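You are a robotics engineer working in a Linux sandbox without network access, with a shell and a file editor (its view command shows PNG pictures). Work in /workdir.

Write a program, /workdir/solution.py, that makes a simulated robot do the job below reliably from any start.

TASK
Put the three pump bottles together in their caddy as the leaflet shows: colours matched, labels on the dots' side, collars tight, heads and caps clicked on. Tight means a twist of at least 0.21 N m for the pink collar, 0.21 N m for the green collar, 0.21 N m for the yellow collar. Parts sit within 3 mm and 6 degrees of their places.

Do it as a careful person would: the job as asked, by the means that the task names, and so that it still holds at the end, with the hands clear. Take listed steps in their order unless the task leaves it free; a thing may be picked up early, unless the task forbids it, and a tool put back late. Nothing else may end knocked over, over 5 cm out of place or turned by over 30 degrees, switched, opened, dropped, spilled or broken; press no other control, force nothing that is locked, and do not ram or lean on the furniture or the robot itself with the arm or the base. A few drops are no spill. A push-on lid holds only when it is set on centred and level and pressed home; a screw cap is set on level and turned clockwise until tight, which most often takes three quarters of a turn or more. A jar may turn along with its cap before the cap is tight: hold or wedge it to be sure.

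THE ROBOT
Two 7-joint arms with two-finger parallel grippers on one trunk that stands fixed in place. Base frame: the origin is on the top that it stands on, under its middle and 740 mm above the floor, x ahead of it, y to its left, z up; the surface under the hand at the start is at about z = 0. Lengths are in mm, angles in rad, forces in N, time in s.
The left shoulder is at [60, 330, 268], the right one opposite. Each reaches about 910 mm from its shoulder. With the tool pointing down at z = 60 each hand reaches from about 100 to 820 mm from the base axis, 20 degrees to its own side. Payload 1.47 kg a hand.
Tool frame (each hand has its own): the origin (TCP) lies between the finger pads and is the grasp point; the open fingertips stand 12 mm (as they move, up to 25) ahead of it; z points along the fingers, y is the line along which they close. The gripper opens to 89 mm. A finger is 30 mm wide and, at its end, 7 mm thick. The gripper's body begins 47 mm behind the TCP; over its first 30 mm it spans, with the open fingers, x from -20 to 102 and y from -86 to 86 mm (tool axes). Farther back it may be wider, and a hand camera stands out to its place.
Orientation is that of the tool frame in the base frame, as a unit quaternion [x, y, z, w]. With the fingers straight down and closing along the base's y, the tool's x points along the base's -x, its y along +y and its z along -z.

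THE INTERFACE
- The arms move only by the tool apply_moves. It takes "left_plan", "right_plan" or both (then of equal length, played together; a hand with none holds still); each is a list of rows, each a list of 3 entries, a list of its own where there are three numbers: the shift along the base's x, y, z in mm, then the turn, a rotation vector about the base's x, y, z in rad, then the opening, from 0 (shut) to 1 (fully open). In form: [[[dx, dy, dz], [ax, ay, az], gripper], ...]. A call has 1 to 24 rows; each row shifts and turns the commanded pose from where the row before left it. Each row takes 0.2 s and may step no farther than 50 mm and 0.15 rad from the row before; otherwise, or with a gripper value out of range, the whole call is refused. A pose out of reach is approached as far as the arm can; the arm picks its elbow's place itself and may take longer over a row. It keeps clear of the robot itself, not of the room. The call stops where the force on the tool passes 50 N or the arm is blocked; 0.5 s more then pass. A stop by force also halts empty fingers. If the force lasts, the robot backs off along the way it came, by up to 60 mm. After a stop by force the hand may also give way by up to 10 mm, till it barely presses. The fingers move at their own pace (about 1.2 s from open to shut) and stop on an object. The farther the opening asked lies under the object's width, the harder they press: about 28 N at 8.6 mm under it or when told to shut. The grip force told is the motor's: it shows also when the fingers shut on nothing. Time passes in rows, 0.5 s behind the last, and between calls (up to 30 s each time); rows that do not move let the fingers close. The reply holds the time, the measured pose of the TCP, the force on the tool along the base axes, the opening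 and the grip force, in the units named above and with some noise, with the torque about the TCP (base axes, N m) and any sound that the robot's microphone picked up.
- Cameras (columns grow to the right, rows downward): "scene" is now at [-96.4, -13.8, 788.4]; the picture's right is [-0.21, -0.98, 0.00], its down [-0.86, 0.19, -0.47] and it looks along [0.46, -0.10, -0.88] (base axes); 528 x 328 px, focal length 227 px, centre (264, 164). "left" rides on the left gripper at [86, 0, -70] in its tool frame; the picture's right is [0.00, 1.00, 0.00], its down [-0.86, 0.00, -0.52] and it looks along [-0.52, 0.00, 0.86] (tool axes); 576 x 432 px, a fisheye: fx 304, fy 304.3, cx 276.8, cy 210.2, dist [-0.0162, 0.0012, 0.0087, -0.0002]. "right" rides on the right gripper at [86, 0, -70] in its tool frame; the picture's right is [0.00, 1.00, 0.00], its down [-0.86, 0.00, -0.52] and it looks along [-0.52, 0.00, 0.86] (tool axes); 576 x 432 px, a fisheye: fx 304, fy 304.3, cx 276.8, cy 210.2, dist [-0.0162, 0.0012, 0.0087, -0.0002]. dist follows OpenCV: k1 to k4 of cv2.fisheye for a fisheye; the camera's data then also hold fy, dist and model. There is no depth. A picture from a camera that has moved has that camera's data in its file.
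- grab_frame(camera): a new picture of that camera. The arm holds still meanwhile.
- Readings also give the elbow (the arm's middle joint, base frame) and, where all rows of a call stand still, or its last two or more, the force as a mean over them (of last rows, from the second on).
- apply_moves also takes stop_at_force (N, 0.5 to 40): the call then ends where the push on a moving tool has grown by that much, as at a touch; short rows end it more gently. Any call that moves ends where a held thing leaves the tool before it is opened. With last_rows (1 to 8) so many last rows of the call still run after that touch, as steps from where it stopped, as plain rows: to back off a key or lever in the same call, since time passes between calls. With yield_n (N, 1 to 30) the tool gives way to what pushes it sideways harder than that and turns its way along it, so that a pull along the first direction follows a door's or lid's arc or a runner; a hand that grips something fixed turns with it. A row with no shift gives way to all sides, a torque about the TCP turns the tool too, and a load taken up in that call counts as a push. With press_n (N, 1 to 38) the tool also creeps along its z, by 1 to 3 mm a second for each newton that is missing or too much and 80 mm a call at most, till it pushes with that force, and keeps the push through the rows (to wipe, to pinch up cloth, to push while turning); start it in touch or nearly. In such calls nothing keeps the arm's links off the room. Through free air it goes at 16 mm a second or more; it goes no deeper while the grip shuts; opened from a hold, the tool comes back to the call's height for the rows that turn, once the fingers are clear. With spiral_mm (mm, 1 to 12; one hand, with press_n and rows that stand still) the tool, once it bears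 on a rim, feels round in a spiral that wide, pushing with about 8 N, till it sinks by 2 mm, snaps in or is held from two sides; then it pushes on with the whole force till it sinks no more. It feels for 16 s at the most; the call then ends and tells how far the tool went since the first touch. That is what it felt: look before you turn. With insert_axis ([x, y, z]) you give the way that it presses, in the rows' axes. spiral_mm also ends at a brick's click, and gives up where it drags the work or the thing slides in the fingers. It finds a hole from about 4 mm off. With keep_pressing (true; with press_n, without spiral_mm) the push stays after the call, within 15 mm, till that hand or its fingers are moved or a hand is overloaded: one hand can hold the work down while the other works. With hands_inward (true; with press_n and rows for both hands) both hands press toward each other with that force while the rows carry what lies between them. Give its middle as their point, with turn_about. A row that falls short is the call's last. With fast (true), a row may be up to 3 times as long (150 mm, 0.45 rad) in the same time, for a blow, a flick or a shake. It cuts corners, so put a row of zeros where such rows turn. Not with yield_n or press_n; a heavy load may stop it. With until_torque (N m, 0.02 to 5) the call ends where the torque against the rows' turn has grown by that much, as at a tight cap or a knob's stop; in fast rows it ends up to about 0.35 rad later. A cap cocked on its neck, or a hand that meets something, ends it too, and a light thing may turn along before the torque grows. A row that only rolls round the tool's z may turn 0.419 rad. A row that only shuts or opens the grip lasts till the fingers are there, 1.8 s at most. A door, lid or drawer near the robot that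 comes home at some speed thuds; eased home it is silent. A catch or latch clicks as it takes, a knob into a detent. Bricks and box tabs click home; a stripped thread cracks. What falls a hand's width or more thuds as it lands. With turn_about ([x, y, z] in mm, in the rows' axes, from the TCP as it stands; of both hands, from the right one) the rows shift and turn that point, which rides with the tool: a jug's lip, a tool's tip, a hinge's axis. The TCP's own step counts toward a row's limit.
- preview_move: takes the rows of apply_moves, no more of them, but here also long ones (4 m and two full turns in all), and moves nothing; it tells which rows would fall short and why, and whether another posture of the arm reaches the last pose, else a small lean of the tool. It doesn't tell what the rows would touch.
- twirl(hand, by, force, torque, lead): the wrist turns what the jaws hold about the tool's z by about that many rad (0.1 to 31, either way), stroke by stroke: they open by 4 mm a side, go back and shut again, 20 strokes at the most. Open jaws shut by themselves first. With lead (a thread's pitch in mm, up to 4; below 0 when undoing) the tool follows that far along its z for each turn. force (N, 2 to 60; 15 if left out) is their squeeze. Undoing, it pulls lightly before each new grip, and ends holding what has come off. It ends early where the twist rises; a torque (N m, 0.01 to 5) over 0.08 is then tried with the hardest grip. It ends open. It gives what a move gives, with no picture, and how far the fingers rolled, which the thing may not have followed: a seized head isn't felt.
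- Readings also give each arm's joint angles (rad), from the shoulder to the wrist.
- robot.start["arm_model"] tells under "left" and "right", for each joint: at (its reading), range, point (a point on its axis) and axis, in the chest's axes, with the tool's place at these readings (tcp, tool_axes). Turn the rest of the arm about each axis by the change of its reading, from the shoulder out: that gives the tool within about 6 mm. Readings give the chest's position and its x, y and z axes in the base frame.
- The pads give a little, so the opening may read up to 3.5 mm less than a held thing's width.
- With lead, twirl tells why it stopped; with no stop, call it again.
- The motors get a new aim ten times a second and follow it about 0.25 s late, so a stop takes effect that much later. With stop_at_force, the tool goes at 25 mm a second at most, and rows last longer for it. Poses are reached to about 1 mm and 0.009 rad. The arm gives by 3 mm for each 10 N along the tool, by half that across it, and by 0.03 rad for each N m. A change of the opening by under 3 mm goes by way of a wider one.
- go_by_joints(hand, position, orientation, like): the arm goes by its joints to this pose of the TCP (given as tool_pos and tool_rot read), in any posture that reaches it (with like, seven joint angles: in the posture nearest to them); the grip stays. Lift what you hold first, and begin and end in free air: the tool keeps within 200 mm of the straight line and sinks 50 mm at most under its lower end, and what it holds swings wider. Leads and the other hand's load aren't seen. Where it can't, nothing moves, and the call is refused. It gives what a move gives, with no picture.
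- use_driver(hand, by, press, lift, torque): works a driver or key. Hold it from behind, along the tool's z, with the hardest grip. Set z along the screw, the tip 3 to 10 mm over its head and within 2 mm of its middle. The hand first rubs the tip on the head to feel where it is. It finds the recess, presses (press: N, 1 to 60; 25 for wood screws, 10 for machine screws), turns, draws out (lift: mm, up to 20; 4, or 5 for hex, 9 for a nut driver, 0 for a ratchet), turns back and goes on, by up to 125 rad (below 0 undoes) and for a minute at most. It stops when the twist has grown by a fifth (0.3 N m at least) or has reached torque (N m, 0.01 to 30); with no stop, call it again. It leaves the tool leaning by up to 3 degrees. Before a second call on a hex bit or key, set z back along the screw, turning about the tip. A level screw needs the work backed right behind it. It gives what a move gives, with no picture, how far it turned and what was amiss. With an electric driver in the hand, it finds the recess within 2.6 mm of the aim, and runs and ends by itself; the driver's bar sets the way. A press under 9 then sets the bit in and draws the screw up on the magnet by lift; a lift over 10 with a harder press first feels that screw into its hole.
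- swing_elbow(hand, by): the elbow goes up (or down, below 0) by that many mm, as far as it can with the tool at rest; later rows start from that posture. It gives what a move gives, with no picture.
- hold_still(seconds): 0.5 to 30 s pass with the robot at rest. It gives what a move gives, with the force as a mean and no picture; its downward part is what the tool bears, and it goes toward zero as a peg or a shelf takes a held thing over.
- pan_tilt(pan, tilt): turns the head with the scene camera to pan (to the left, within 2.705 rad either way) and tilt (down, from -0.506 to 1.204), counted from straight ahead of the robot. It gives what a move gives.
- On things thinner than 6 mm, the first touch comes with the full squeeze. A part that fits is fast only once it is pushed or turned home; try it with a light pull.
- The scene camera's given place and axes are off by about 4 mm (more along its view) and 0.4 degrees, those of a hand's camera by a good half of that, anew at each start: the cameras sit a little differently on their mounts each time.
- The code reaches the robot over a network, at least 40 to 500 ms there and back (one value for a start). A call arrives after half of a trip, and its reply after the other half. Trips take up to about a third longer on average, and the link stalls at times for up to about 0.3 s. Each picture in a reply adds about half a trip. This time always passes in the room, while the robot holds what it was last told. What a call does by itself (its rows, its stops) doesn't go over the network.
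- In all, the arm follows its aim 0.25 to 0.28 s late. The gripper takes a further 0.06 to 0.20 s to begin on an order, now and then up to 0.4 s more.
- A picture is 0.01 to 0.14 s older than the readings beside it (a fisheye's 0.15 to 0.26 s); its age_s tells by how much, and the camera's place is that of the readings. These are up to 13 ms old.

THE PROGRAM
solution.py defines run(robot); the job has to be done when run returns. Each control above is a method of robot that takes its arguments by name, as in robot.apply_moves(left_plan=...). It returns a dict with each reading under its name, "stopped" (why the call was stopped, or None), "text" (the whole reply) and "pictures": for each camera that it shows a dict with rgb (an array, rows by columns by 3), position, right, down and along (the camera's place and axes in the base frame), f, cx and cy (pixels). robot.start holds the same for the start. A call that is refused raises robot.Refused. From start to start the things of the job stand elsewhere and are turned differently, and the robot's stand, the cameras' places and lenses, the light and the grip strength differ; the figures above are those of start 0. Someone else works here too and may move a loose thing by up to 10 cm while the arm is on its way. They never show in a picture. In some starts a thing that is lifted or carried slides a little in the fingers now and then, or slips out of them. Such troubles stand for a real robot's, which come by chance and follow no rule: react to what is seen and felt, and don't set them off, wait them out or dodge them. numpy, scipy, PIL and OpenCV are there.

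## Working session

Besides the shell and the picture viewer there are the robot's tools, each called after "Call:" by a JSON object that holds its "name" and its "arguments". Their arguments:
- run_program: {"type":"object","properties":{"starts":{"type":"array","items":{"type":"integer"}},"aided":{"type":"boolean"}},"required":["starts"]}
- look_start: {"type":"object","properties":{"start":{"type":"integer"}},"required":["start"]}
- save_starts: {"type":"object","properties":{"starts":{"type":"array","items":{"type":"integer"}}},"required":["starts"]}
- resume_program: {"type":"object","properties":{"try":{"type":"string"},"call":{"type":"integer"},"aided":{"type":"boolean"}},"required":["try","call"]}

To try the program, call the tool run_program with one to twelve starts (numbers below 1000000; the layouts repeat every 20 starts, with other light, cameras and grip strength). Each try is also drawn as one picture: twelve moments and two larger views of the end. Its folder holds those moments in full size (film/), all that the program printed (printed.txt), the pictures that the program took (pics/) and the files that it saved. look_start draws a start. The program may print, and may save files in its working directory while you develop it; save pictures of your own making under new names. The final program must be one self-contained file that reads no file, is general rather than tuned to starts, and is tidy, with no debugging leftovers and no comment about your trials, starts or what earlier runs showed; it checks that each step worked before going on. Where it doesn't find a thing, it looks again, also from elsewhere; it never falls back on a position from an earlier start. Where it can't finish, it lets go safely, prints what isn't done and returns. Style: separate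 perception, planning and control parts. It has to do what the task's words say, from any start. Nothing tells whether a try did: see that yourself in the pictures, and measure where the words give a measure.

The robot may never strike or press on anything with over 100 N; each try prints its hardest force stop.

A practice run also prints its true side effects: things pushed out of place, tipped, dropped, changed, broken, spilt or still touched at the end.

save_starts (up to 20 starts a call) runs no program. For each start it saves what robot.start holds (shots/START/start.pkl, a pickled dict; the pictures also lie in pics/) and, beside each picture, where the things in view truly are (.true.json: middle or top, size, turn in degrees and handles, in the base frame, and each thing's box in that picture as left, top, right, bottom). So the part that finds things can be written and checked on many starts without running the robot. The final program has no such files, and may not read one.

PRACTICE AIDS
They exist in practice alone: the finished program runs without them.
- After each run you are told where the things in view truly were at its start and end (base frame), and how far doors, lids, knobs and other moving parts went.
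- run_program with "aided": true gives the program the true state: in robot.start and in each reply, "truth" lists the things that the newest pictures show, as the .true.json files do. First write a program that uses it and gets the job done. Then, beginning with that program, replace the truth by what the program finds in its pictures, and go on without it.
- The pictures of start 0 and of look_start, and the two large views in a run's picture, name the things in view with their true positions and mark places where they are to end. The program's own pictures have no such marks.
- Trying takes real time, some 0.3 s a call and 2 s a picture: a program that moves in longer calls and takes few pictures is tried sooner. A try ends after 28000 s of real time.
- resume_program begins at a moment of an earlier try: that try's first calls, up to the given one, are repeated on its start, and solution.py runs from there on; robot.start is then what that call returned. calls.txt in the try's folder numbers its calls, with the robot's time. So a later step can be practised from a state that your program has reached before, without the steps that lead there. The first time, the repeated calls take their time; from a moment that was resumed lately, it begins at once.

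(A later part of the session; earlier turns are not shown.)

```bash
cd /workdir && ls -la && wc -l src/* && ls /tmp/sc*.pkl 2>/dev/null | wc -l && cat build.sh && cat src/a_geometry.py src/b_models.py
```

```text
total 308
drwxr-xr-x 10 agent agent   4096 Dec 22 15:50 .
drwxr-xr-x 22 root  root    4096 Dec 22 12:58 ..
drwxr-xr-x  2 agent agent   4096 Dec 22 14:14 __pycache__
-rw-r--r--  1 agent agent    210 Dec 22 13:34 all2.sh
-rw-r--r--  1 agent agent    149 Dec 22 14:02 build.sh
-rw-r--r--  1 agent agent   2024 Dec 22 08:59 cs.py
-rw-r--r--  1 agent agent   6407 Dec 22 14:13 dev.py
-rw-r--r--  1 agent agent    240 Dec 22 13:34 ed.py
-rw-r--r--  1 agent agent   4012 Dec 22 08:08 exp0.py
-rw-r--r--  1 agent agent    709 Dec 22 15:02 fails.py
-rw-r--r--  1 agent agent   2062 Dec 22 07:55 g0.py
-rw-r--r--  1 agent agent   7032 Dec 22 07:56 geo_fit.py
-rw-r--r--  1 agent agent    639 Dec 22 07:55 k.py
-rw-r--r--  1 agent agent   1312 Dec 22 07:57 kin0.py
-rw-r--r--  1 agent agent   1116 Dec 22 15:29 lab.py
-rw-r--r--  1 agent agent   1614 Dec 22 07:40 lib0.py
-rw-r--r--  1 agent agent    824 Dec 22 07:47 m.py
-rw-r--r--  1 agent agent    347 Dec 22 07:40 mos.py
-rw-r--r--  1 agent agent   2333 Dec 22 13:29 off.py
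drwxr-xr-x  2 agent agent   4096 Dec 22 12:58 pics
-rw-r--r--  1 agent agent    882 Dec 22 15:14 plot.py
-rw-r--r--  1 agent agent    271 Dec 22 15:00 rp.py
drwxr-xr-x 36 agent agent   4096 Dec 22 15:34 runs
-rw-r--r--  1 agent agent    931 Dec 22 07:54 sh.py
drwxr-xr-x 22 agent agent   4096 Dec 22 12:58 shots
-rw-r--r--  1 agent agent    816 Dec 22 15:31 slides.py
-rw-r--r--  1 agent agent 108188 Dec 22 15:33 solution.py
drwxr-xr-x  2 agent agent   4096 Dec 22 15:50 src
drwxr-xr-x  2 agent agent   4096 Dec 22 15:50 src_013
drwxr-xr-x  3 agent agent   4096 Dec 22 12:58 start0
-rw-r--r--  1 agent agent    700 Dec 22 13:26 t1.py
-rw-r--r--  1 agent agent   2046 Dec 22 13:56 t2.py
-rw-r--r--  1 agent agent   1389 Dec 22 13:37 t3.py
-rw-r--r--  1 agent agent   1763 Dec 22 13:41 t4.py
-rw-r--r--  1 agent agent    528 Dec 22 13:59 t5.py
-rw-r--r--  1 agent agent   1248 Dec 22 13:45 top.py
-rw-r--r--  1 agent agent    571 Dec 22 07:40 tr.py
drwxr-xr-x  2 agent agent   4096 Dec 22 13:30 v
-rw-r--r--  1 agent agent    769 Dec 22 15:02 w0.py
-rw-r--r--  1 agent agent    846 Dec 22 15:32 w1.py
-rw-r--r--  1 agent agent   1481 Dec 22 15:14 w2.py
-rw-r--r--  1 agent agent   1629 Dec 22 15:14 w3.py
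-rw-r--r--  1 agent agent   2030 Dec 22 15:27 w4.py
-rw-r--r--  1 agent agent   1148 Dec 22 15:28 w5.py
-rw-r--r--  1 agent agent    383 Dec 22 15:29 w6.py
-rw-r--r--  1 agent agent    811 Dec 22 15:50 w7.py
-rw-r--r--  1 agent agent   1966 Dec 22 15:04 x1.py
-rw-r--r--  1 agent agent   2050 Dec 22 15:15 x2.py
-rw-r--r--  1 agent agent   1046 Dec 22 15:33 x3.py
   228 src/a_geometry.py
   229 src/b_models.py
   765 src/c_perception.py
   491 src/d_planning.py
   366 src/e_control.py
   152 src/f_job.py
  2231 total
14
cd /workdir; cat src/[a-f]_*.py > solution.py; [ "$1" = final ] || cat dev.py >> solution.py; python3 -m py_compile solution.py && wc -l solution.py
"""Puts three pump bottles together in their caddy.

The file has six parts: geometry, models, perception, planning, control and the job.
Lengths are in mm, angles in rad, forces in N. A pose is a 4 x 4 matrix in the base frame.
"""
import functools
import heapq
import itertools
import math
from collections import namedtuple

import cv2
import numpy as np
from scipy import ndimage
from scipy.spatial.transform import Rotation

# ======================================================================================
# Geometry
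# ======================================================================================

X, Y, Z = np.eye(3)
TAU = 2 * math.pi


def turn(vector):
    """The rotation matrix of a rotation vector."""
    return cv2.Rodrigues(np.asarray(vector, float))[0]


def turn_vector(matrix):
    """The rotation vector of a rotation matrix."""
    return cv2.Rodrigues(np.ascontiguousarray(matrix))[0].ravel()


def make_pose(position=(0, 0, 0), rotation=None):
    pose = np.eye(4)
    pose[:3, 3] = position
    if rotation is not None:
        pose[:3, :3] = rotation
    return pose


def inverse(pose):
    return make_pose(-pose[:3, 3] @ pose[:3, :3], pose[:3, :3].T)


def to_outer(pose, points):
    """Points given in the pose's own frame, in the frame that the pose is given in."""
    return np.asarray(points) @ pose[:3, :3].T + pose[:3, 3]


def to_inner(pose, points):
    return (np.asarray(points) - pose[:3, 3]) @ pose[:3, :3]


def shifted(pose, shift):
    return make_pose(pose[:3, 3] + shift, pose[:3, :3])


def turned(pose, vector, pivot):
    """The pose turned by a rotation vector about a point."""
    rotation = turn(vector)
    return make_pose(pivot + rotation @ (pose[:3, 3] - pivot), rotation @ pose[:3, :3])


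def difference(goal, start):
    """The shift and the rotation vector that lead from start to goal."""
    return goal[:3, 3] - start[:3, 3], turn_vector(goal[:3, :3] @ start[:3, :3].T)


def norm(vectors):
    return np.sqrt(np.square(vectors).sum(-1))


def unit(vectors):
    return vectors / (norm(vectors)[..., None] + 1e-12)


def wrap(angle):
    return (angle + math.pi) % TAU - math.pi


def heading(vector):
    return math.atan2(vector[1], vector[0])


def level(angle):
    """The horizontal unit vector with that heading."""
    return np.array([math.cos(angle), math.sin(angle), 0.0])


def tilt_of(pose):
    """The angle between the pose's z axis and the vertical."""
    return math.acos(np.clip(pose[2, 2], -1, 1))


def circle(count):
    return np.arange(count) * TAU / count


def ring(radius, z, count=16):
    return np.array([radius * level(angle) + z * Z for angle in circle(count)])


def lattice(xs, ys, zs):
    """All combinations of the coordinates, as an array indexed by x, y, z."""
    return np.stack(np.meshgrid(xs, ys, zs, indexing="ij"), -1).astype(float)


def axes_along(z_axis):
    """A rotation matrix whose z axis points along the vector."""
    z_axis = unit(z_axis)
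    x_axis = unit(np.cross(Y if abs(z_axis[1]) < 0.9 else X, z_axis))
    return np.column_stack([x_axis, np.cross(z_axis, x_axis), z_axis])


class Block:
    """A prism with rounded upright edges: a box, a cylinder or anything between."""

    def __init__(self, frame, half, radius=0.0, white=False):
        self.frame, self.half, self.radius, self.white = frame, np.array(half, float), radius, white

    def corners(self):
        return self.vertices(4)

    def section(self, per_corner=7):
        """The corners of the cross-section, in order."""
        corners = []
        for quarter, signs in enumerate([(1, 1), (-1, 1), (-1, -1), (1, -1)]):
            for angle in (quarter + np.linspace(0, 1, per_corner if self.radius else 1)) * TAU / 4:
                corners.append(signs * (self.half[:2] - self.radius) + self.radius * level(angle)[:2])
        return np.array(corners)

    def vertices(self, per_corner=7):
        section = self.section(per_corner)
        ends = [np.column_stack([section, np.full(len(section), z)]) for z in (-self.half[2], self.half[2])]
        return to_outer(self.frame, np.vstack(ends))

    def surface(self, spacing):
        """Points that cover the block's faces and edges."""
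        steps = [np.linspace(-half, half, math.ceil(2 * half / spacing) + 1) for half in self.half]
        points = lattice(*steps).reshape(-1, 3)
        points = points[(abs(points) >= self.half - 1e-6).any(1)]
        if self.radius:
            core = np.clip(points[:, :2], self.radius - self.half[:2], self.half[:2] - self.radius)
            out = points[:, :2] - core
            points[:, :2] = core + out * np.minimum(1, self.radius / (norm(out) + 1e-9))[:, None]
        return to_outer(self.frame, points)


def box(xs, ys, zs, radius=0.0, frame=np.eye(4)):
    low, high = np.sort([xs, ys, zs], axis=1).T
    return Block(frame @ make_pose((low + high) / 2), (high - low) / 2, radius)


def rod(start, end, radius, white=False):
    start, end = np.array(start, float), np.array(end, float)
    frame = make_pose((start + end) / 2, axes_along(end - start))
    return Block(frame, (radius, radius, norm(end - start) / 2), radius, white)


def disc(radius, bottom, top, white=False):
    return rod(bottom * Z, top * Z, radius, white)


class Solid:
    """A set of blocks, packed for distance and line-of-sight tests."""

    SLABS = np.array([level(angle) for angle in circle(12)[:6]] + [Z])

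    def __init__(self, frames, halves, radii):
        self.frames, self.halves, self.radii = frames, halves, radii

    @classmethod
    def of(cls, blocks):
        return cls(np.array([block.frame for block in blocks]).reshape(-1, 4, 4),
                   np.array([block.half for block in blocks]).reshape(-1, 3),
                   np.array([block.radius for block in blocks], float))

    @classmethod
    def union(cls, solids):
        solids = [NOTHING] + list(solids)
        return cls(np.concatenate([solid.frames for solid in solids]),
                   np.concatenate([solid.halves for solid in solids]),
                   np.concatenate([solid.radii for solid in solids]))

    def at(self, pose):
        return Solid(pose @ self.frames, self.halves, self.radii)

    def only(self, choice):
        return Solid(self.frames[choice], self.halves[choice], self.radii[choice])

    def distance(self, points):
        """The signed distance of each point from the nearest block."""
        if not len(self.radii):
            return np.full(len(points), np.inf)
        out = abs((points - self.frames[:, None, :3, 3]) @ self.frames[:, :3, :3]) - self.halves[:, None]
        radii = self.radii[:, None]
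        x, y, z = out[..., 0] + radii, out[..., 1] + radii, out[..., 2]
        side = np.hypot(np.maximum(x, 0), np.maximum(y, 0)) + np.minimum(np.maximum(x, y), 0) - radii
        return (np.hypot(np.maximum(side, 0), np.maximum(z, 0)) + np.minimum(np.maximum(side, z), 0)).min(0)

    def first_hit(self, eye, points, grow=0.0):
        """Where the sight line to each point first meets a block: 0 at the eye, 1 at the point."""
        rays = points - eye
        misses = np.full(len(points), np.inf)
        if not len(points) or not len(self.radii):
            return misses
        middle = unit(rays.mean(0))
        spread = math.acos(np.clip((unit(rays) @ middle).min(), -1, 1))
        towards = self.frames[:, :3, 3] - eye
        sizes = (norm(self.halves) + abs(grow)) / norm(towards)
        sizes = np.where(sizes < 1, np.arcsin(np.minimum(sizes, 1)), math.pi)
        near = self.only(np.arccos(np.clip(unit(towards) @ middle, -1, 1)) < spread + sizes)
        if not len(near.radii):
            return misses
        rounding = near.radii[:, None] * [1, 1, 0]
        extents = (near.halves - rounding) @ abs(self.SLABS.T) + near.radii[:, None] * (1 - self.SLABS[:, 2])
        normals = near.frames[:, :3, :3] @ self.SLABS.T
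        offsets = (near.frames[:, None, :3, 3] - eye) @ normals
        rates = 1 / (rays @ normals + 1e-9)
        middles, spans = offsets * rates, (extents[:, None] + grow) * abs(rates)
        enter, leave = (middles - spans).max(2), (middles + spans).min(2)
        return np.where((enter < leave) & (leave > 0), enter, np.inf).min(0)


NOTHING = Solid.of([])


# ======================================================================================
# Models of the parts, the furniture and the robot
# ======================================================================================

COLOURS = ("pink", "green", "yellow")
STEPS = ("bottle", "pump", "collar", "head", "cap")
HANDS = ("left", "right")

# A part's z axis points up when it is assembled; labels, nozzles and the caddy's dots face its -y.
POCKETS = {"pink": -75.0, "green": 0.0, "yellow": 75.0}
SEAT_HEIGHTS = {"bottle": 10.0, "pump": 116.0, "collar": 103.0, "head": 136.5, "cap": 94.0}
CADDY_HEIGHT = 40.0
BOARD_HEIGHT = 8.0
RACK_HEIGHT = 116.0
LEAFLET_SHEET = make_pose((0, 0, 0), turn(Y * math.radians(30.3)))
RACK_PITCH = 70.0
TABLE_SIZE = np.array([800.0, 1400.0])
SIDE_WALL_GAP = 90.0  # from the table's right edge; the back wall stands at its far edge

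# A mark tells poses with like outlines apart. Its score is gain * (layer - reference - threshold),
# with the reference taken at a second set of points if there is one.
Mark = namedtuple("Mark", "points normals layer gain threshold reference", defaults=[None])


class Shape:
    """What a kind of thing looks like, in its own frame."""

    def __init__(self, blocks, contours=None, tint=0.5, marks=(), spins=1, flips=False, spacing=3.0):
        self.blocks = blocks
        self.solid = Solid.of(blocks)
        self.contours = contours or blocks
        self.contour_vertices = [block.vertices() for block in self.contours]
        self.tint = tint
        self.marks = marks
        self.middle = blocks[0].frame[:3, 3]
        self.vertices = np.vstack([block.corners for block in blocks])
        self.size = norm(self.vertices - self.middle).max()
        self.cloud = np.vstack([block.surface(spacing) for block in blocks])
        turns = [np.eye(4)] + [turned(np.eye(4), X * math.pi, self.middle)] * flips
        self.lookalikes = [flip @ make_pose(rotation=turn(Z * spin)) for flip in turns for spin in circle(spins)]


def square(half, zs, radius=0.0, x=0.0):
    return box((x - half, x + half), (-half, half), zs, radius)


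def make_shapes():
    label = lattice([-10, 0, 10], [-23], [44, 56, 68]).reshape(-1, 3)
    nozzle = np.array([[0, -y, 10.5] for y in (11.5, 12.5, 13.5)])
    pockets = [square(23.75, (CADDY_HEIGHT, CADDY_HEIGHT), x=x) for x in POCKETS.values()]
    dots = [rod((x, -39, 20), (x, -37, 20), 6.0) for x in POCKETS.values()]
    return {
        "bottle": Shape([square(22.9, (0, 83), 5.0), disc(17.1, 83, 89), disc(11.05, 89, 106)],
                        spins=4, flips=True,
                        marks=[Mark(label, -Y, "tint", -4.0, 0.25), Mark(ring(7, 100, 6), None, "tint", 8.0, 0.25)]),
        "pump": Shape([disc(6.5, 2.6, 17), disc(10.6, 0, 2.6), disc(5.6, -27, 0),
                       disc(2.85, 17, 29, white=True), disc(2.0, -96, -27, white=True)], spacing=2.5),
        "collar": Shape([disc(15.55, 0, 18)], flips=True,
                        marks=[Mark(ring(9.8, 18), Z, "luma", 3.0, -0.2, ring(13.8, 18)),
                               Mark(ring(9.8, 0), -Z, "luma", -3.0, -0.2, ring(13.8, 0))]),
        "head": Shape([disc(8.5, 0, 15), rod((0, -7, 10.5), (0, -14.7, 10.5), 2.4)], spins=24, flips=True,
                      marks=[Mark(nozzle, None, "tint", 4.0, 0.15),
                             Mark(ring(1.5, 15, 6), Z, "luma", 2.0, -0.25, ring(6.5, 15, 6)),
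                             Mark(ring(1.5, 0, 6), -Z, "luma", -2.0, -0.25, ring(6.5, 0, 6))], spacing=2.5),
        "cap": Shape([disc(19.3, 0, 64), disc(20.0, 0, 8)], tint=0.2, flips=True,
                     marks=[Mark(ring(20, 4), ring(1, 0), "tint", 4.0, 0.0, ring(19.3, 16))]),
        "caddy": Shape([box((-114, 114), (-38, 38), (0, CADDY_HEIGHT), 12.0)] + dots, spacing=4.0,
                       contours=[box((-114, 114), (-38, 38), (CADDY_HEIGHT, CADDY_HEIGHT), 12.0)] + pockets),
        "board": Shape([box((-120, 120), (-125, 125), (0, BOARD_HEIGHT), 10.0)], tint=0.17, spacing=5.0,
                       contours=[box((-120, 120), (-125, 125), (BOARD_HEIGHT, BOARD_HEIGHT), 10.0)]),
        "rack": Shape([box((-15, 15), (-102, 102), (108, RACK_HEIGHT))]
                      + [box((-17, 17), (side * 93, side * 103), (0, RACK_HEIGHT)) for side in (-1, 1)],
                      spacing=4.0),
        "leaflet": Shape([box((-2, 6), (-215, 215), (0, 310), frame=LEAFLET_SHEET),
                          box((0, 200), (-215, 215), (0, 6)), box((100, 200), (-215, 215), (0, 170))],
                         contours=[box((0, 0), (-210, 210), (7, 306), frame=LEAFLET_SHEET)], spacing=9.0),
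        "post": Shape([disc(43, 0, 85), box((-130, 62), (-26, 26), (78, 104)),
                       rod((0, 0, 90), (-110, 0, 600), 27)], spacing=7.0),
    }


SHAPES = make_shapes()


class Thing:
    """Something on the table, with what is believed about it."""

    def __init__(self, kind, colour=None, pose=None):
        self.kind, self.colour, self.shape = kind, colour, SHAPES[kind]
        self.name = f"{colour} {kind}" if colour else kind
        self.pose = pose
        self.since = 0  # the first view that shows it where it is now
        self.seated = False
        self.last_place = None  # where to look for it if its pose is not known

    def at(self, pose):
        return Thing(self.kind, self.colour, pose)

    @property
    def middle(self):
        return to_outer(self.pose, self.shape.middle)

    @property
    def solid(self):
        return self.shape.solid.at(self.pose)

    @property
    def cloud(self):
        return to_outer(self.pose, self.shape.cloud)


def other_hand(hand):
    return HANDS[1 - HANDS.index(hand)]


FULL_OPENING = 89.0
CAMERA_MOUNT = make_pose((85.65, 0, -70.25), turn(Y * -0.5433) @ turn(Z * math.pi / 2))
HAND_BODY = [box((-22, 22), (-45, 45), (-78, -47)), box((-38, 38), (-52, 52), (-150, -76), 30.0),
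             box((-57, -30), (-18, 18), (-120, -77)), disc(48, -250, -150)]
HAND_CAMERA = [box((66, 107), (-18, 18), (-100, -57)), box((30, 90), (-18, 18), (-127, -82))]


def finger_angle(opening):
    return math.asin((opening / 2 - 9) / 55)


def tip_reach(opening):
    """How far the fingertips stand ahead of the tool's origin."""
    return 55 * math.cos(finger_angle(opening)) - 29.9


def finger_blocks(opening):
    """The fingers and their knuckles, in the tool frame."""
    inner, tip, angle = opening / 2, tip_reach(opening), finger_angle(opening) + 0.42
    knuckle = np.array([35 + 50 * math.sin(angle), -91 + 50 * math.cos(angle)])
    blocks = []
    for side in (-1, 1):
        blocks.append(box((-15, 15), (side * inner, side * (inner + 9)), (tip - 8, tip)))
        blocks.append(box((-15, 15), (side * inner, side * (inner + 12.5)), (tip - 46, tip - 8)))
        for start, end in (((inner + 11, tip - 46), knuckle), ((35, -91), knuckle)):
            ends = np.array([[0, side * start[0], start[1]], [0, side * end[0], end[1]]])
            along = unit(ends[1] - ends[0])
            frame = make_pose(ends.mean(0), np.column_stack([X, np.cross(along, X), along]))
            blocks.append(Block(frame, (17, 9, norm(ends[1] - ends[0]) / 2 + 7)))
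    return blocks


class Kinematics:
    """One arm's joints, as a product of turns about their axes."""

    LINK_RADIUS = 52.0

    def __init__(self, model, chest):
        self.zero = np.array(model["at"])
        self.limits = np.array(model["range"])
        self.points = to_outer(chest, model["point"])
        self.axes = unit(np.array(model["axis"]) @ chest[:3, :3].T)
        tool_axes = Rotation.from_matrix(np.array(model["tool_axes"]).T).as_matrix()
        self.tool = chest @ make_pose(model["tcp"], tool_axes)
        self.base = self.points[0] * [1, 1, 0]
        self.cross = np.cross(np.eye(3), self.axes[:, None])

    def forward(self, joints):
        """The tool's pose, and a point on each joint's axis with that axis."""
        angles = (joints - self.zero)[:, None, None]
        turns = np.eye(3) + np.sin(angles) * self.cross + (1 - np.cos(angles)) * (self.cross @ self.cross)
        links = np.tile(np.eye(4), (7, 1, 1))
        links[:, :3, :3] = turns
        links[:, :3, 3] = self.points - (turns @ self.points[:, :, None])[..., 0]
        for index in range(1, 7):
            links[index] = links[index - 1] @ links[index]
        points = (links[:, :3, :3] @ self.points[:, :, None])[..., 0] + links[:, :3, 3]
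        return links[6] @ self.tool, points, (links[:, :3, :3] @ self.axes[:, :, None])[..., 0]

    def follow(self, joints, goal, rounds=4, untwist=False):
        """The joints that reach the goal with the least motion, as the arm picks them, or None."""
        joints = np.array(joints, float)
        for _ in range(rounds + 1):
            tool, points, axes = self.forward(joints)
            shift, rotation = difference(goal, tool)
            error = np.concatenate([shift / 300, rotation])
            twist = np.zeros(7)
            twist[2] = -0.5 * joints[2] * untwist
            if norm(error) < 0.003 and abs(twist[2]) < 0.02:
                return joints
            levers = (tool[:3, 3] - points) / 300
            speeds = axes[:, [1, 2, 0]] * levers[:, [2, 0, 1]] - axes[:, [2, 0, 1]] * levers[:, [1, 2, 0]]
            jacobian = np.hstack([speeds, axes]).T
            error = error * min(1, 0.4 / (norm(error) + 1e-9)) - jacobian @ twist
            joints += twist + jacobian.T @ np.linalg.solve(jacobian @ jacobian.T + 1e-4 * np.eye(6), error)
        return None

    def natural(self, goal):
        """The joints for a pose with the tool pointing down and the elbow up, or None."""
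        bearing = heading(goal[:3, 3] - self.base)
        roll = wrap(bearing - heading(goal[:3, 0]))
        joints = self.follow([bearing * self.axes[0, 2], 0, 0, 2, 0, 1.3, roll], goal, 25, untwist=True)
        if joints is None:
            return None
        joints[6] = wrap(joints[6])
        return joints if self.slack(joints) > 0.1 else None

    def slack(self, joints):
        """How far the joints are from their nearest limit."""
        return min((joints - self.limits[:, 0]).min(), (self.limits[:, 1] - joints).min())

    def spine(self, joints):
        """Points along the middle of the arm, from its foot to above the wrist."""
        tool, points, _ = self.forward(joints)
        return np.array([self.base, points[1], points[3], points[5], to_outer(tool, -Z * 240)])

    def blocks(self, joints):
        spine = self.spine(joints)
        links = [rod(start, end, self.LINK_RADIUS) for start, end in zip(spine, spine[1:])]
        return links + [rod(self.base, self.base + Z * 14, 64)]

    def foot_room(self):
        """The room round the arm's foot that the robot keeps its hands out of."""
        tiers = [(0, 0, 14, 67), (18, 14, 24, 58), (18, 24, 95, 67), (0, 95, 330, 76)]
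        return [rod(self.base + [ahead, 0, bottom], self.base + [ahead, 0, top], radius)
                for ahead, bottom, top, radius in tiers]

    def room(self, joints):
        """The room round the whole arm that the robot keeps the other arm out of."""
        spine = self.spine(joints)
        links = [rod(start, end, 100) for start, end in zip(spine[1:], spine[2:])]
        return self.foot_room() + [rod(self.base + Z * 195, self.base + Z * 340, 133)] + links
```

```bash
cd /workdir && sed -n 1,400p src/c_perception.py
```

```text
# ======================================================================================
# Perception
# ======================================================================================

EDGE_BIAS = 0.4  # px by which a coloured outline shows inside its true place
EDGE_NOISE = 0.45  # px
NO_MATCH, FAIR_FIT, GOOD_FIT = 0.22, 0.38, 0.52  # shares of an outline that lie on edges in the pictures

# What is expected of a pose: it is near the anchor, with these spreads of shift and turn along the axes.
Prior = namedtuple("Prior", "anchor axes spread")
Edges = namedtuple("Edges", "points normals offsets expected")
# quality is the share of an outline that lies on edges, lead tells how surely the part's sides are told
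# apart, and merit ranks rival fits.
Fit = namedtuple("Fit", "merit quality lead pose")
NO_FIT = Fit(0.0, 0.0, 0.0, None)


def layer(logs, name):
    """Brightness or the strength of a colour, from log RGB values relative to the table's."""
    if name == "luma":
        return logs.mean(-1)
    red, blue = logs[..., 0] - logs[..., 1], logs[..., 2] - logs[..., 1]
    if name == "pink":
        return np.maximum(0.88 * red + 0.47 * blue, 0)
    if name == "green":
        return np.maximum(-0.9 * red - 0.2 * blue, 0)
    if name == "yellow":
        return np.maximum(-0.9 * blue - 1.35 * abs(red), 0)
    return np.clip(0.55 * red - 0.83 * blue, 0, 0.25)


class Camera:
    """What is learnt about a hand's camera: how it sits on its mount, and the table's colour in it."""

    def __init__(self):
        self.offset = np.eye(4)
        self.balance(np.full(3, 110.0))

    def balance(self, table_colour):
        levels = np.arange(256)[:, None, None] / table_colour
        self.logs = np.log(0.92 * levels + 0.08).astype(np.float32)


class View:
    """A picture from a hand's camera, with the robot's shape when it was taken."""

    def __init__(self, picture, camera, robot_solid, number):
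        self.image = np.ascontiguousarray(picture["rgb"], np.uint8)
        self.camera, self.robot_solid, self.number = camera, robot_solid, number
        axes = np.column_stack([picture["right"], picture["down"], picture["along"]])
        self.told_pose = make_pose(picture["position"], Rotation.from_matrix(axes).as_matrix())
        self.focal = np.array([picture["f"], picture["fy"]])
        self.centre = np.array([picture["cx"], picture["cy"]])
        self.distortion = np.append(np.asarray(picture["dist"])[::-1], 1.0)

    @property
    def pose(self):
        return self.told_pose @ self.camera.offset

    @property
    def eye(self):
        return self.pose[:3, 3]

    def project(self, points):
        """The pixels of the points, and which of them fall into the usable part of the picture."""
        local = to_inner(self.pose, points)
        radius = np.hypot(local[..., 0], local[..., 1]) + 1e-9
        angle = np.arctan2(radius, local[..., 2])
        scale = angle * np.polyval(self.distortion, np.minimum(angle, 1.3) ** 2) / radius
        pixels = local[..., :2] * scale[..., None] * self.focal + self.centre
        inside = (abs(pixels - [288, 193]) < [282, 187]).all(-1) & (angle < 1.0)
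        return pixels, inside

    def rays(self, pixels):
        flat = (pixels - self.centre) / self.focal
        radius = norm(flat) + 1e-9
        angle = radius
        for _ in range(5):
            angle = radius / np.polyval(self.distortion, angle ** 2)
        local = np.concatenate([flat * (np.sin(angle) / radius)[..., None], np.cos(angle)[..., None]], -1)
        return local @ self.pose[:3, :3].T

    def colours(self, pixels):
        """RGB values at a two-dimensional array of pixels."""
        return cv2.remap(self.image, pixels.astype(np.float32), None, cv2.INTER_LINEAR)

    def layer(self, name, colours=None):
        return layer(cv2.LUT(self.image if colours is None else colours, self.camera.logs), name)

    def free_pixels(self, solid):
        """A coarse mask of the pixels that do not show the solid."""
        height, width = self.image.shape[:2]
        columns, rows = np.meshgrid(np.arange(4, width, 8), np.arange(4, height, 8))
        ends = self.eye + self.rays(np.column_stack([columns.ravel(), rows.ravel()]))
        free = np.isinf(solid.first_hit(self.eye, ends, 2.0)).reshape(rows.shape)
        return cv2.resize(free.astype(np.float32), (width, height))

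    def cover(self, things):
        """A mask of the pixels that the things take up."""
        mask = np.zeros(self.image.shape[:2], np.uint8)
        for thing in things:
            for block in thing.shape.blocks:
                pixels, inside = self.project(to_outer(thing.pose, block.corners))
                if inside.any():
                    cv2.fillConvexPoly(mask, cv2.convexHull(pixels.round().astype(np.int32)), 1)
        return cv2.dilate(mask, np.ones((5, 5), np.uint8)) > 0


def vote(evidence, points, doubt=0.6):
    """The weighted mean of image values at the points, over (view, values, weights) triples."""
    total, weight = np.zeros(points.shape[:-1]), np.full(points.shape[:-1], doubt)
    for view, values, weights in evidence:
        pixels, inside = view.project(points)
        columns, rows = (pixels[inside] + 0.5).astype(int).T
        total[inside] += values[rows, columns] * weights[rows, columns]
        weight[inside] += weights[rows, columns]
    return total / weight


def peaks(scores, count, spacing):
    """The indices of the highest local maxima."""
    indices = np.argwhere(scores >= ndimage.maximum_filter(scores, spacing))
    return [tuple(index) for index in indices[np.argsort(-scores[tuple(indices.T)])[:count]]]


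# ---- Outlines and edges --------------------------------------------------------------

def outline(thing, view):
    """Points on the thing's outline, their outward normals, which are white, and which have it behind them."""
    shape, eye = thing.shape, to_inner(thing.pose, view.eye)
    axes = axes_along(shape.middle - eye)
    step = np.clip(shape.size * view.focal[0] / norm(shape.middle - eye) / 16, 1.5, 5)
    points, tangents, white, backed = [], [], [], []
    for index, (block, vertices) in enumerate(zip(shape.contours, shape.contour_vertices)):
        flat = (vertices - eye) @ axes
        flat = flat[:, :2] / np.maximum(flat[:, 2:], 20) * view.focal[0]
        starts = cv2.convexHull(flat.astype(np.float32), returnPoints=False)[:, 0]
        ends = np.roll(starts, -1)
        lengths = norm(flat[ends] - flat[starts]) + 1e-9
        marks = np.arange(0, lengths.sum(), step)
        sides = np.minimum(np.searchsorted(lengths.cumsum(), marks, "right"), len(starts) - 1)
        along = vertices[ends[sides]] - vertices[starts[sides]]
        found = vertices[ends[sides]] - along * ((lengths.cumsum()[sides] - marks) / lengths[sides])[:, None]
        hits = np.full(len(found), np.inf)
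        if shape.contours is shape.blocks and len(shape.blocks) > 1:
            others = shape.solid.only([not other.white and other is not block for other in shape.blocks])
            hits = others.first_hit(eye, found, -0.8 if block.white else 0.2)
        keep = hits > 0.999 if block.white else np.isinf(hits)
        points.append(found[keep])
        tangents.append(along[keep])
        white.append(np.full(keep.sum(), block.white))
        backed.append(np.isfinite(hits[keep]))
    points = np.vstack(points)
    normals = unit(np.cross(np.vstack(tangents), points - eye))
    return to_outer(thing.pose, points), normals @ thing.pose[:3, :3].T, np.concatenate(white), np.concatenate(backed)


def find_edges(thing, view, others, twins, reach):
    """Looks for the thing's outline within reach (px) of where it is expected.

    Points behind other things are left out. White points count only against the thing's own colour,
    coloured ones only against anything else.
    The normals come back scaled to px per mm, the offsets in px.
    """
    points, normals, white, backed = outline(thing, view)
    eye = view.eye
    pixels, usable = view.project(points)
    usable &= others.first_hit(eye, points, 0.5) > 1
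    usable &= view.robot_solid.first_hit(eye, points, 0.5) > 1
    if white.any():
        backed |= np.isfinite(twins.first_hit(eye, points, -0.8))
    usable &= np.where(white, backed, np.isinf(twins.first_hit(eye, points, 0.8)))
    points, normals, white, pixels = points[usable], normals[usable], white[usable], pixels[usable]
    if not len(points):
        return Edges(points, normals, np.zeros(0), 0)
    scale = view.focal[0] / norm(points - eye)
    outward = view.project(points + normals / scale[:, None])[0] - pixels
    steps = np.arange(-reach - 4, reach + 4.1, 0.5)
    colours = view.colours(pixels[:, None] + steps[:, None] * outward[:, None])
    if thing.colour:
        values = view.layer(thing.colour, colours) * np.where(white, -0.6, 1)[:, None]
        contrast = (values[:, 3:-13] + values[:, 5:-11] - values[:, 11:-5] - values[:, 13:-3]) / 2
        least = 0.35 * thing.shape.tint * np.where(white, 0.4, 1)
    else:
        values = view.layer("luma", colours)
        contrast, least = abs(values[:, 6:-10] - values[:, 10:-6]), 0.07
    best = (contrast * (1 - 0.4 * (steps[8:-8] / reach) ** 2)).argmax(1)
    rows = np.arange(len(points))
    window = colours[rows[:, None], best[:, None] + np.arange(2, 15)].astype(float)
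    inner, outer = window[:, :2].mean(1), window[:, -2:].mean(1)
    step = inner - outer
    share = ((window - outer[:, None]) * step[:, None]).sum(2) / (norm(step)[:, None] ** 2 + 1e-6)
    fine = (np.clip(share, -0.2, 1.2)[:, 1:-1].sum(1) - 5.5) * 0.5
    found = (contrast[rows, best] > least) & (abs(fine) < 1.6) & (norm(step) > 7)
    offsets = steps[best + 8] + fine + (EDGE_BIAS * ~white if thing.colour else 0)
    return Edges(points[found], (normals * scale[:, None])[found], offsets[found], len(points))


def edge_slopes(edges, pivot):
    """How the edges' places change with a shift and a turn about the pivot."""
    return np.hstack([edges.normals, np.cross(edges.points - pivot, edges.normals)])


def robust_step(slopes, offsets, weights, stiffness, pull, tolerance):
    """Weighted least squares with a prior, giving way to outliers."""
    step = np.zeros(len(pull))
    for _ in range(4):
        weighted = slopes.T * weights / (1 + ((offsets - slopes @ step) / tolerance) ** 2) ** 2
        step = np.linalg.solve(weighted @ slopes + stiffness, weighted @ offsets + stiffness @ pull)
    return step


def loose_prior(pose, shift=15.0, angle=0.3):
    return Prior(pose, np.eye(3), [shift] * 3 + [angle] * 3)


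def upright_prior(pose, shift=15.0, lean=0.002):
    return Prior(pose, np.eye(3), [shift, shift, 0.1, lean, lean, 0.3])


# ---- Candidate poses -----------------------------------------------------------------

def trial_rotations(kind):
    """Ways that a part may stand, lean or lie, grouped by tilt."""
    spins = circle(24)[:6] if kind == "bottle" else [0]
    groups = [[turn(Z * spin) for spin in spins]]
    for tilts, ways in [([25, 47, 68], circle(24))] + [([90], ways) for ways in circle(24).reshape(2, 4, 3).swapaxes(0, 1)]:
        groups.append([turn(Z * way) @ turn(Y * math.radians(tilt)) for tilt in tilts for way in ways.flat])
    return groups


def template(shape, step):
    """Points inside and just outside the coloured blocks, relative to the middle, with their weights."""
    solid = shape.solid.only([not block.white for block in shape.blocks])
    span = np.arange(-80, 80, step)
    points = lattice(span, span, span).reshape(-1, 3)
    distances = solid.distance(points + shape.middle)
    pick = np.random.default_rng(0).permutation
    core = pick(points[(distances < -1) & (distances > -3 * step)])[:120]
    shell = pick(points[(distances > step) & (distances < 2.6 * step)])[:120]
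    return np.vstack([core, shell]), np.repeat([1 / len(core), -0.7 / len(shell)], [len(core), len(shell)])


def match_template(evidence, thing, place, supports):
    """The best poses near a place, one for each group of tilts, from where the colour fills space."""
    shape = thing.shape
    step, roam = (4.0, 7) if shape.size > 30 and thing.kind != "pump" else (2.5, 5)
    points, weights = template(shape, step)
    reach = math.ceil(norm(points).max() / step) + 1
    trials = [[(rotation, support - ((shape.vertices - shape.middle) @ rotation[2]).min())
               for rotation in group for support in supports(rotation)] for group in trial_rotations(thing.kind)]
    heights = [height for group in trials for _, height in group]
    span = np.arange(-reach - roam, reach + roam + 1) * step
    levels = np.arange(min(heights) - reach * step, max(heights) + (reach + 1) * step, step)
    volume = vote(evidence, lattice(place[0] + span, place[1] + span, levels))
    strides = np.array(volume.strides) // volume.itemsize
    shifts = lattice(np.arange(-roam, roam + 1), np.arange(-roam, roam + 1), [0]).reshape(-1, 3)
    bases = ((shifts + [reach + roam, reach + roam, 0]) @ strides).astype(int)
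    matches = []
    for group in filter(None, trials):
        best = []
        for rotation, height in group:
            cells = np.round((points @ rotation.T + (height - levels[0]) * Z) / step).astype(int) @ strides
            scores = volume.ravel()[bases[:, None] + cells] @ weights
            middle = [place[0], place[1], height] + shifts[scores.argmax()] * step
            best.append((scores.max(), make_pose(middle - rotation @ shape.middle, rotation)))
        matches.append(max(best, key=lambda match: match[0]))
    return matches


def triangulate_features(views):
    """Points in space at which the pictures show the same small pattern."""
    detector, matcher = cv2.SIFT_create(700, contrastThreshold=0.02), cv2.BFMatcher()
    features = []
    for view in views:
        spots, codes = detector.detectAndCompute(cv2.cvtColor(view.image, cv2.COLOR_RGB2GRAY), None)
        if len(spots) > 10:
            features.append((view.eye, view.rays(np.array([spot.pt for spot in spots])), codes))
    points = [np.zeros((0, 3))]
    for (eye_a, rays_a, codes_a), (eye_b, rays_b, codes_b) in itertools.combinations(features, 2):
        pairs = [(first.queryIdx, first.trainIdx) for first, second in matcher.knnMatch(codes_a, codes_b, 2)
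                 if first.distance < 0.8 * second.distance]
        if not pairs:
            continue
        a, b = rays_a[[pair[0] for pair in pairs]], rays_b[[pair[1] for pair in pairs]]
        across = np.cross(a, b)
        range_a = (np.cross(eye_b - eye_a, b) * across).sum(1) / (norm(across) ** 2 + 1e-9)
        gap = abs(unit(across) @ (eye_b - eye_a))
        points.append((eye_a + a * range_a[:, None])[(gap < 4) & (range_a > 100) & (norm(across) > 0.15)])
    return np.vstack(points)


# ---- The scene -----------------------------------------------------------------------

class Scene:
    """Everything on the table, kept up to date from the hand cameras' pictures."""

    def __init__(self):
        self.cameras = {hand: Camera() for hand in HANDS}
        self.views = []
        self.view_count = 0
        self.table = np.array([[-50.0, -700.0], [630.0, 500.0]])  # opposite corners, cautious till measured
        self.caddy = Thing("caddy")
        self.parts = {(kind, colour): Thing(kind, colour) for kind in STEPS for colour in COLOURS}
        self.boards = []
        self.leaflet, self.rack = Thing("leaflet"), Thing("rack")
        self.post = Thing("post", pose=np.eye(4))

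    def add_view(self, hand, picture, robot_solid):
        view = View(picture, self.cameras[hand], robot_solid, self.view_count)
        self.views = self.views[-44:] + [view]
        self.view_count += 1
        return view

    def table_grid(self, step, z, margin=10.0):
        (near, right), (far, left) = self.table + [[margin], [-margin]]
        return lattice(np.arange(near, far, step), np.arange(right, left, step), [z])[:, :, 0]

    def things(self, without=()):
        """All things whose place is known, except the boards."""
        things = [self.caddy, self.leaflet, self.rack, self.post, *self.parts.values()]
        names = [thing.name for thing in without]
        return [thing for thing in things if thing.pose is not None and thing.name not in names]

    def moved(self, thing, pose):
        """Notes that the earlier pictures no longer hold for the thing."""
        thing.pose, thing.since = pose, self.view_count

    def seat(self, part):
        """The part's pose in the finished set, centred on what it goes onto."""
        seat = self.caddy.pose @ make_pose((POCKETS[part.colour], 0, SEAT_HEIGHTS[part.kind]))
        base = self.parts["pump" if part.kind == "head" else "bottle", part.colour]
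        if base.seated and base is not part:
            seat[:2, 3] = base.pose[:2, 3]
        return seat

    def loose_parts(self):
        return [part for part in self.parts.values() if part.pose is not None and not part.seated]

    def views_of(self, thing, count=6):
        """The nearest pictures that show the thing where it is now."""
        middle = thing.middle
        views = [view for view in self.views if view.number >= thing.since and view.project(middle)[1]]
        return sorted(views, key=lambda view: norm(view.eye - middle))[:count]

    def supports(self, place):
        """The heights of the surfaces on which something near the place may rest."""
        heights = [0.0]
        if any(board.solid.distance(place[None] * [1, 1, 0])[0] < 30 for board in self.boards):
            heights.append(BOARD_HEIGHT)
        if self.caddy.pose is not None and self.caddy.solid.distance(place[None] * [1, 1, 0])[0] < 5:
            heights += [SEAT_HEIGHTS["bottle"], CADDY_HEIGHT]
        return heights

    # -- Fitting outlines to edges

    def edges(self, thing, views, reach):
        others = self.things([thing])
        twins = Solid.union(other.solid for other in others if thing.colour and other.colour == thing.colour)
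        solid = Solid.union(other.solid for other in others)
        return [find_edges(thing, view, solid, twins, reach) for view in views]

    def fit(self, jobs, reaches, calibrate=False):
        """Moves things, and if asked the cameras too, till their outlines lie on edges in the pictures.

        Each job is a thing with its views and its prior.
        """
        cameras = list(self.cameras.values()) if calibrate else []
        size = 6 * (len(jobs) + len(cameras))
        for reach in reaches:
            stiffness, pull, rows = np.zeros((size, size)), np.zeros(size), []
            for index, (thing, views, prior) in enumerate(jobs):
                own = slice(6 * index, 6 * index + 6)
                axes = np.kron(np.eye(2), prior.axes)
                stiffness[own, own] = axes / np.square(prior.spread) @ axes.T
                pull[own] = np.concatenate([to_outer(prior.anchor, thing.shape.middle) - thing.middle,
                                            difference(prior.anchor, thing.pose)[1]])
                for view, edges in zip(views, self.edges(thing, views, reach)):
                    slopes = np.zeros((len(edges.offsets), size))
                    slopes[:, own] = edge_slopes(edges, thing.middle)
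                    if calibrate:
                        start = 6 * (len(jobs) + cameras.index(view.camera))
                        to_camera = np.kron(np.eye(2), view.pose[:3, :3])
                        slopes[:, start:start + 6] = -edge_slopes(edges, view.eye) @ to_camera
                    weight = min(1, thing.shape.size ** 0.5 * 4 / max(edges.expected, 1)) / EDGE_NOISE ** 2
                    rows.append((slopes, edges.offsets, np.full(len(slopes), weight)))
            for index, camera in enumerate(cameras, len(jobs)):
                own = slice(6 * index, 6 * index + 6)
                stiffness[own, own] = np.diag(np.repeat([3.0, 0.005], 3) ** -2)
                pull[own] = np.concatenate(difference(np.eye(4), camera.offset))
            if not rows:
                return
            step = robust_step(*map(np.concatenate, zip(*rows)), stiffness, pull, 0.5 + reach / 2).reshape(-1, 6)
            for (thing, _, _), change in zip(jobs, step):
                thing.pose = shifted(turned(thing.pose, change[3:], thing.middle), change[:3])
            for camera, change in zip(cameras, step[len(jobs):]):
                camera.offset = camera.offset @ make_pose(change[:3], turn(change[3:]))
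```

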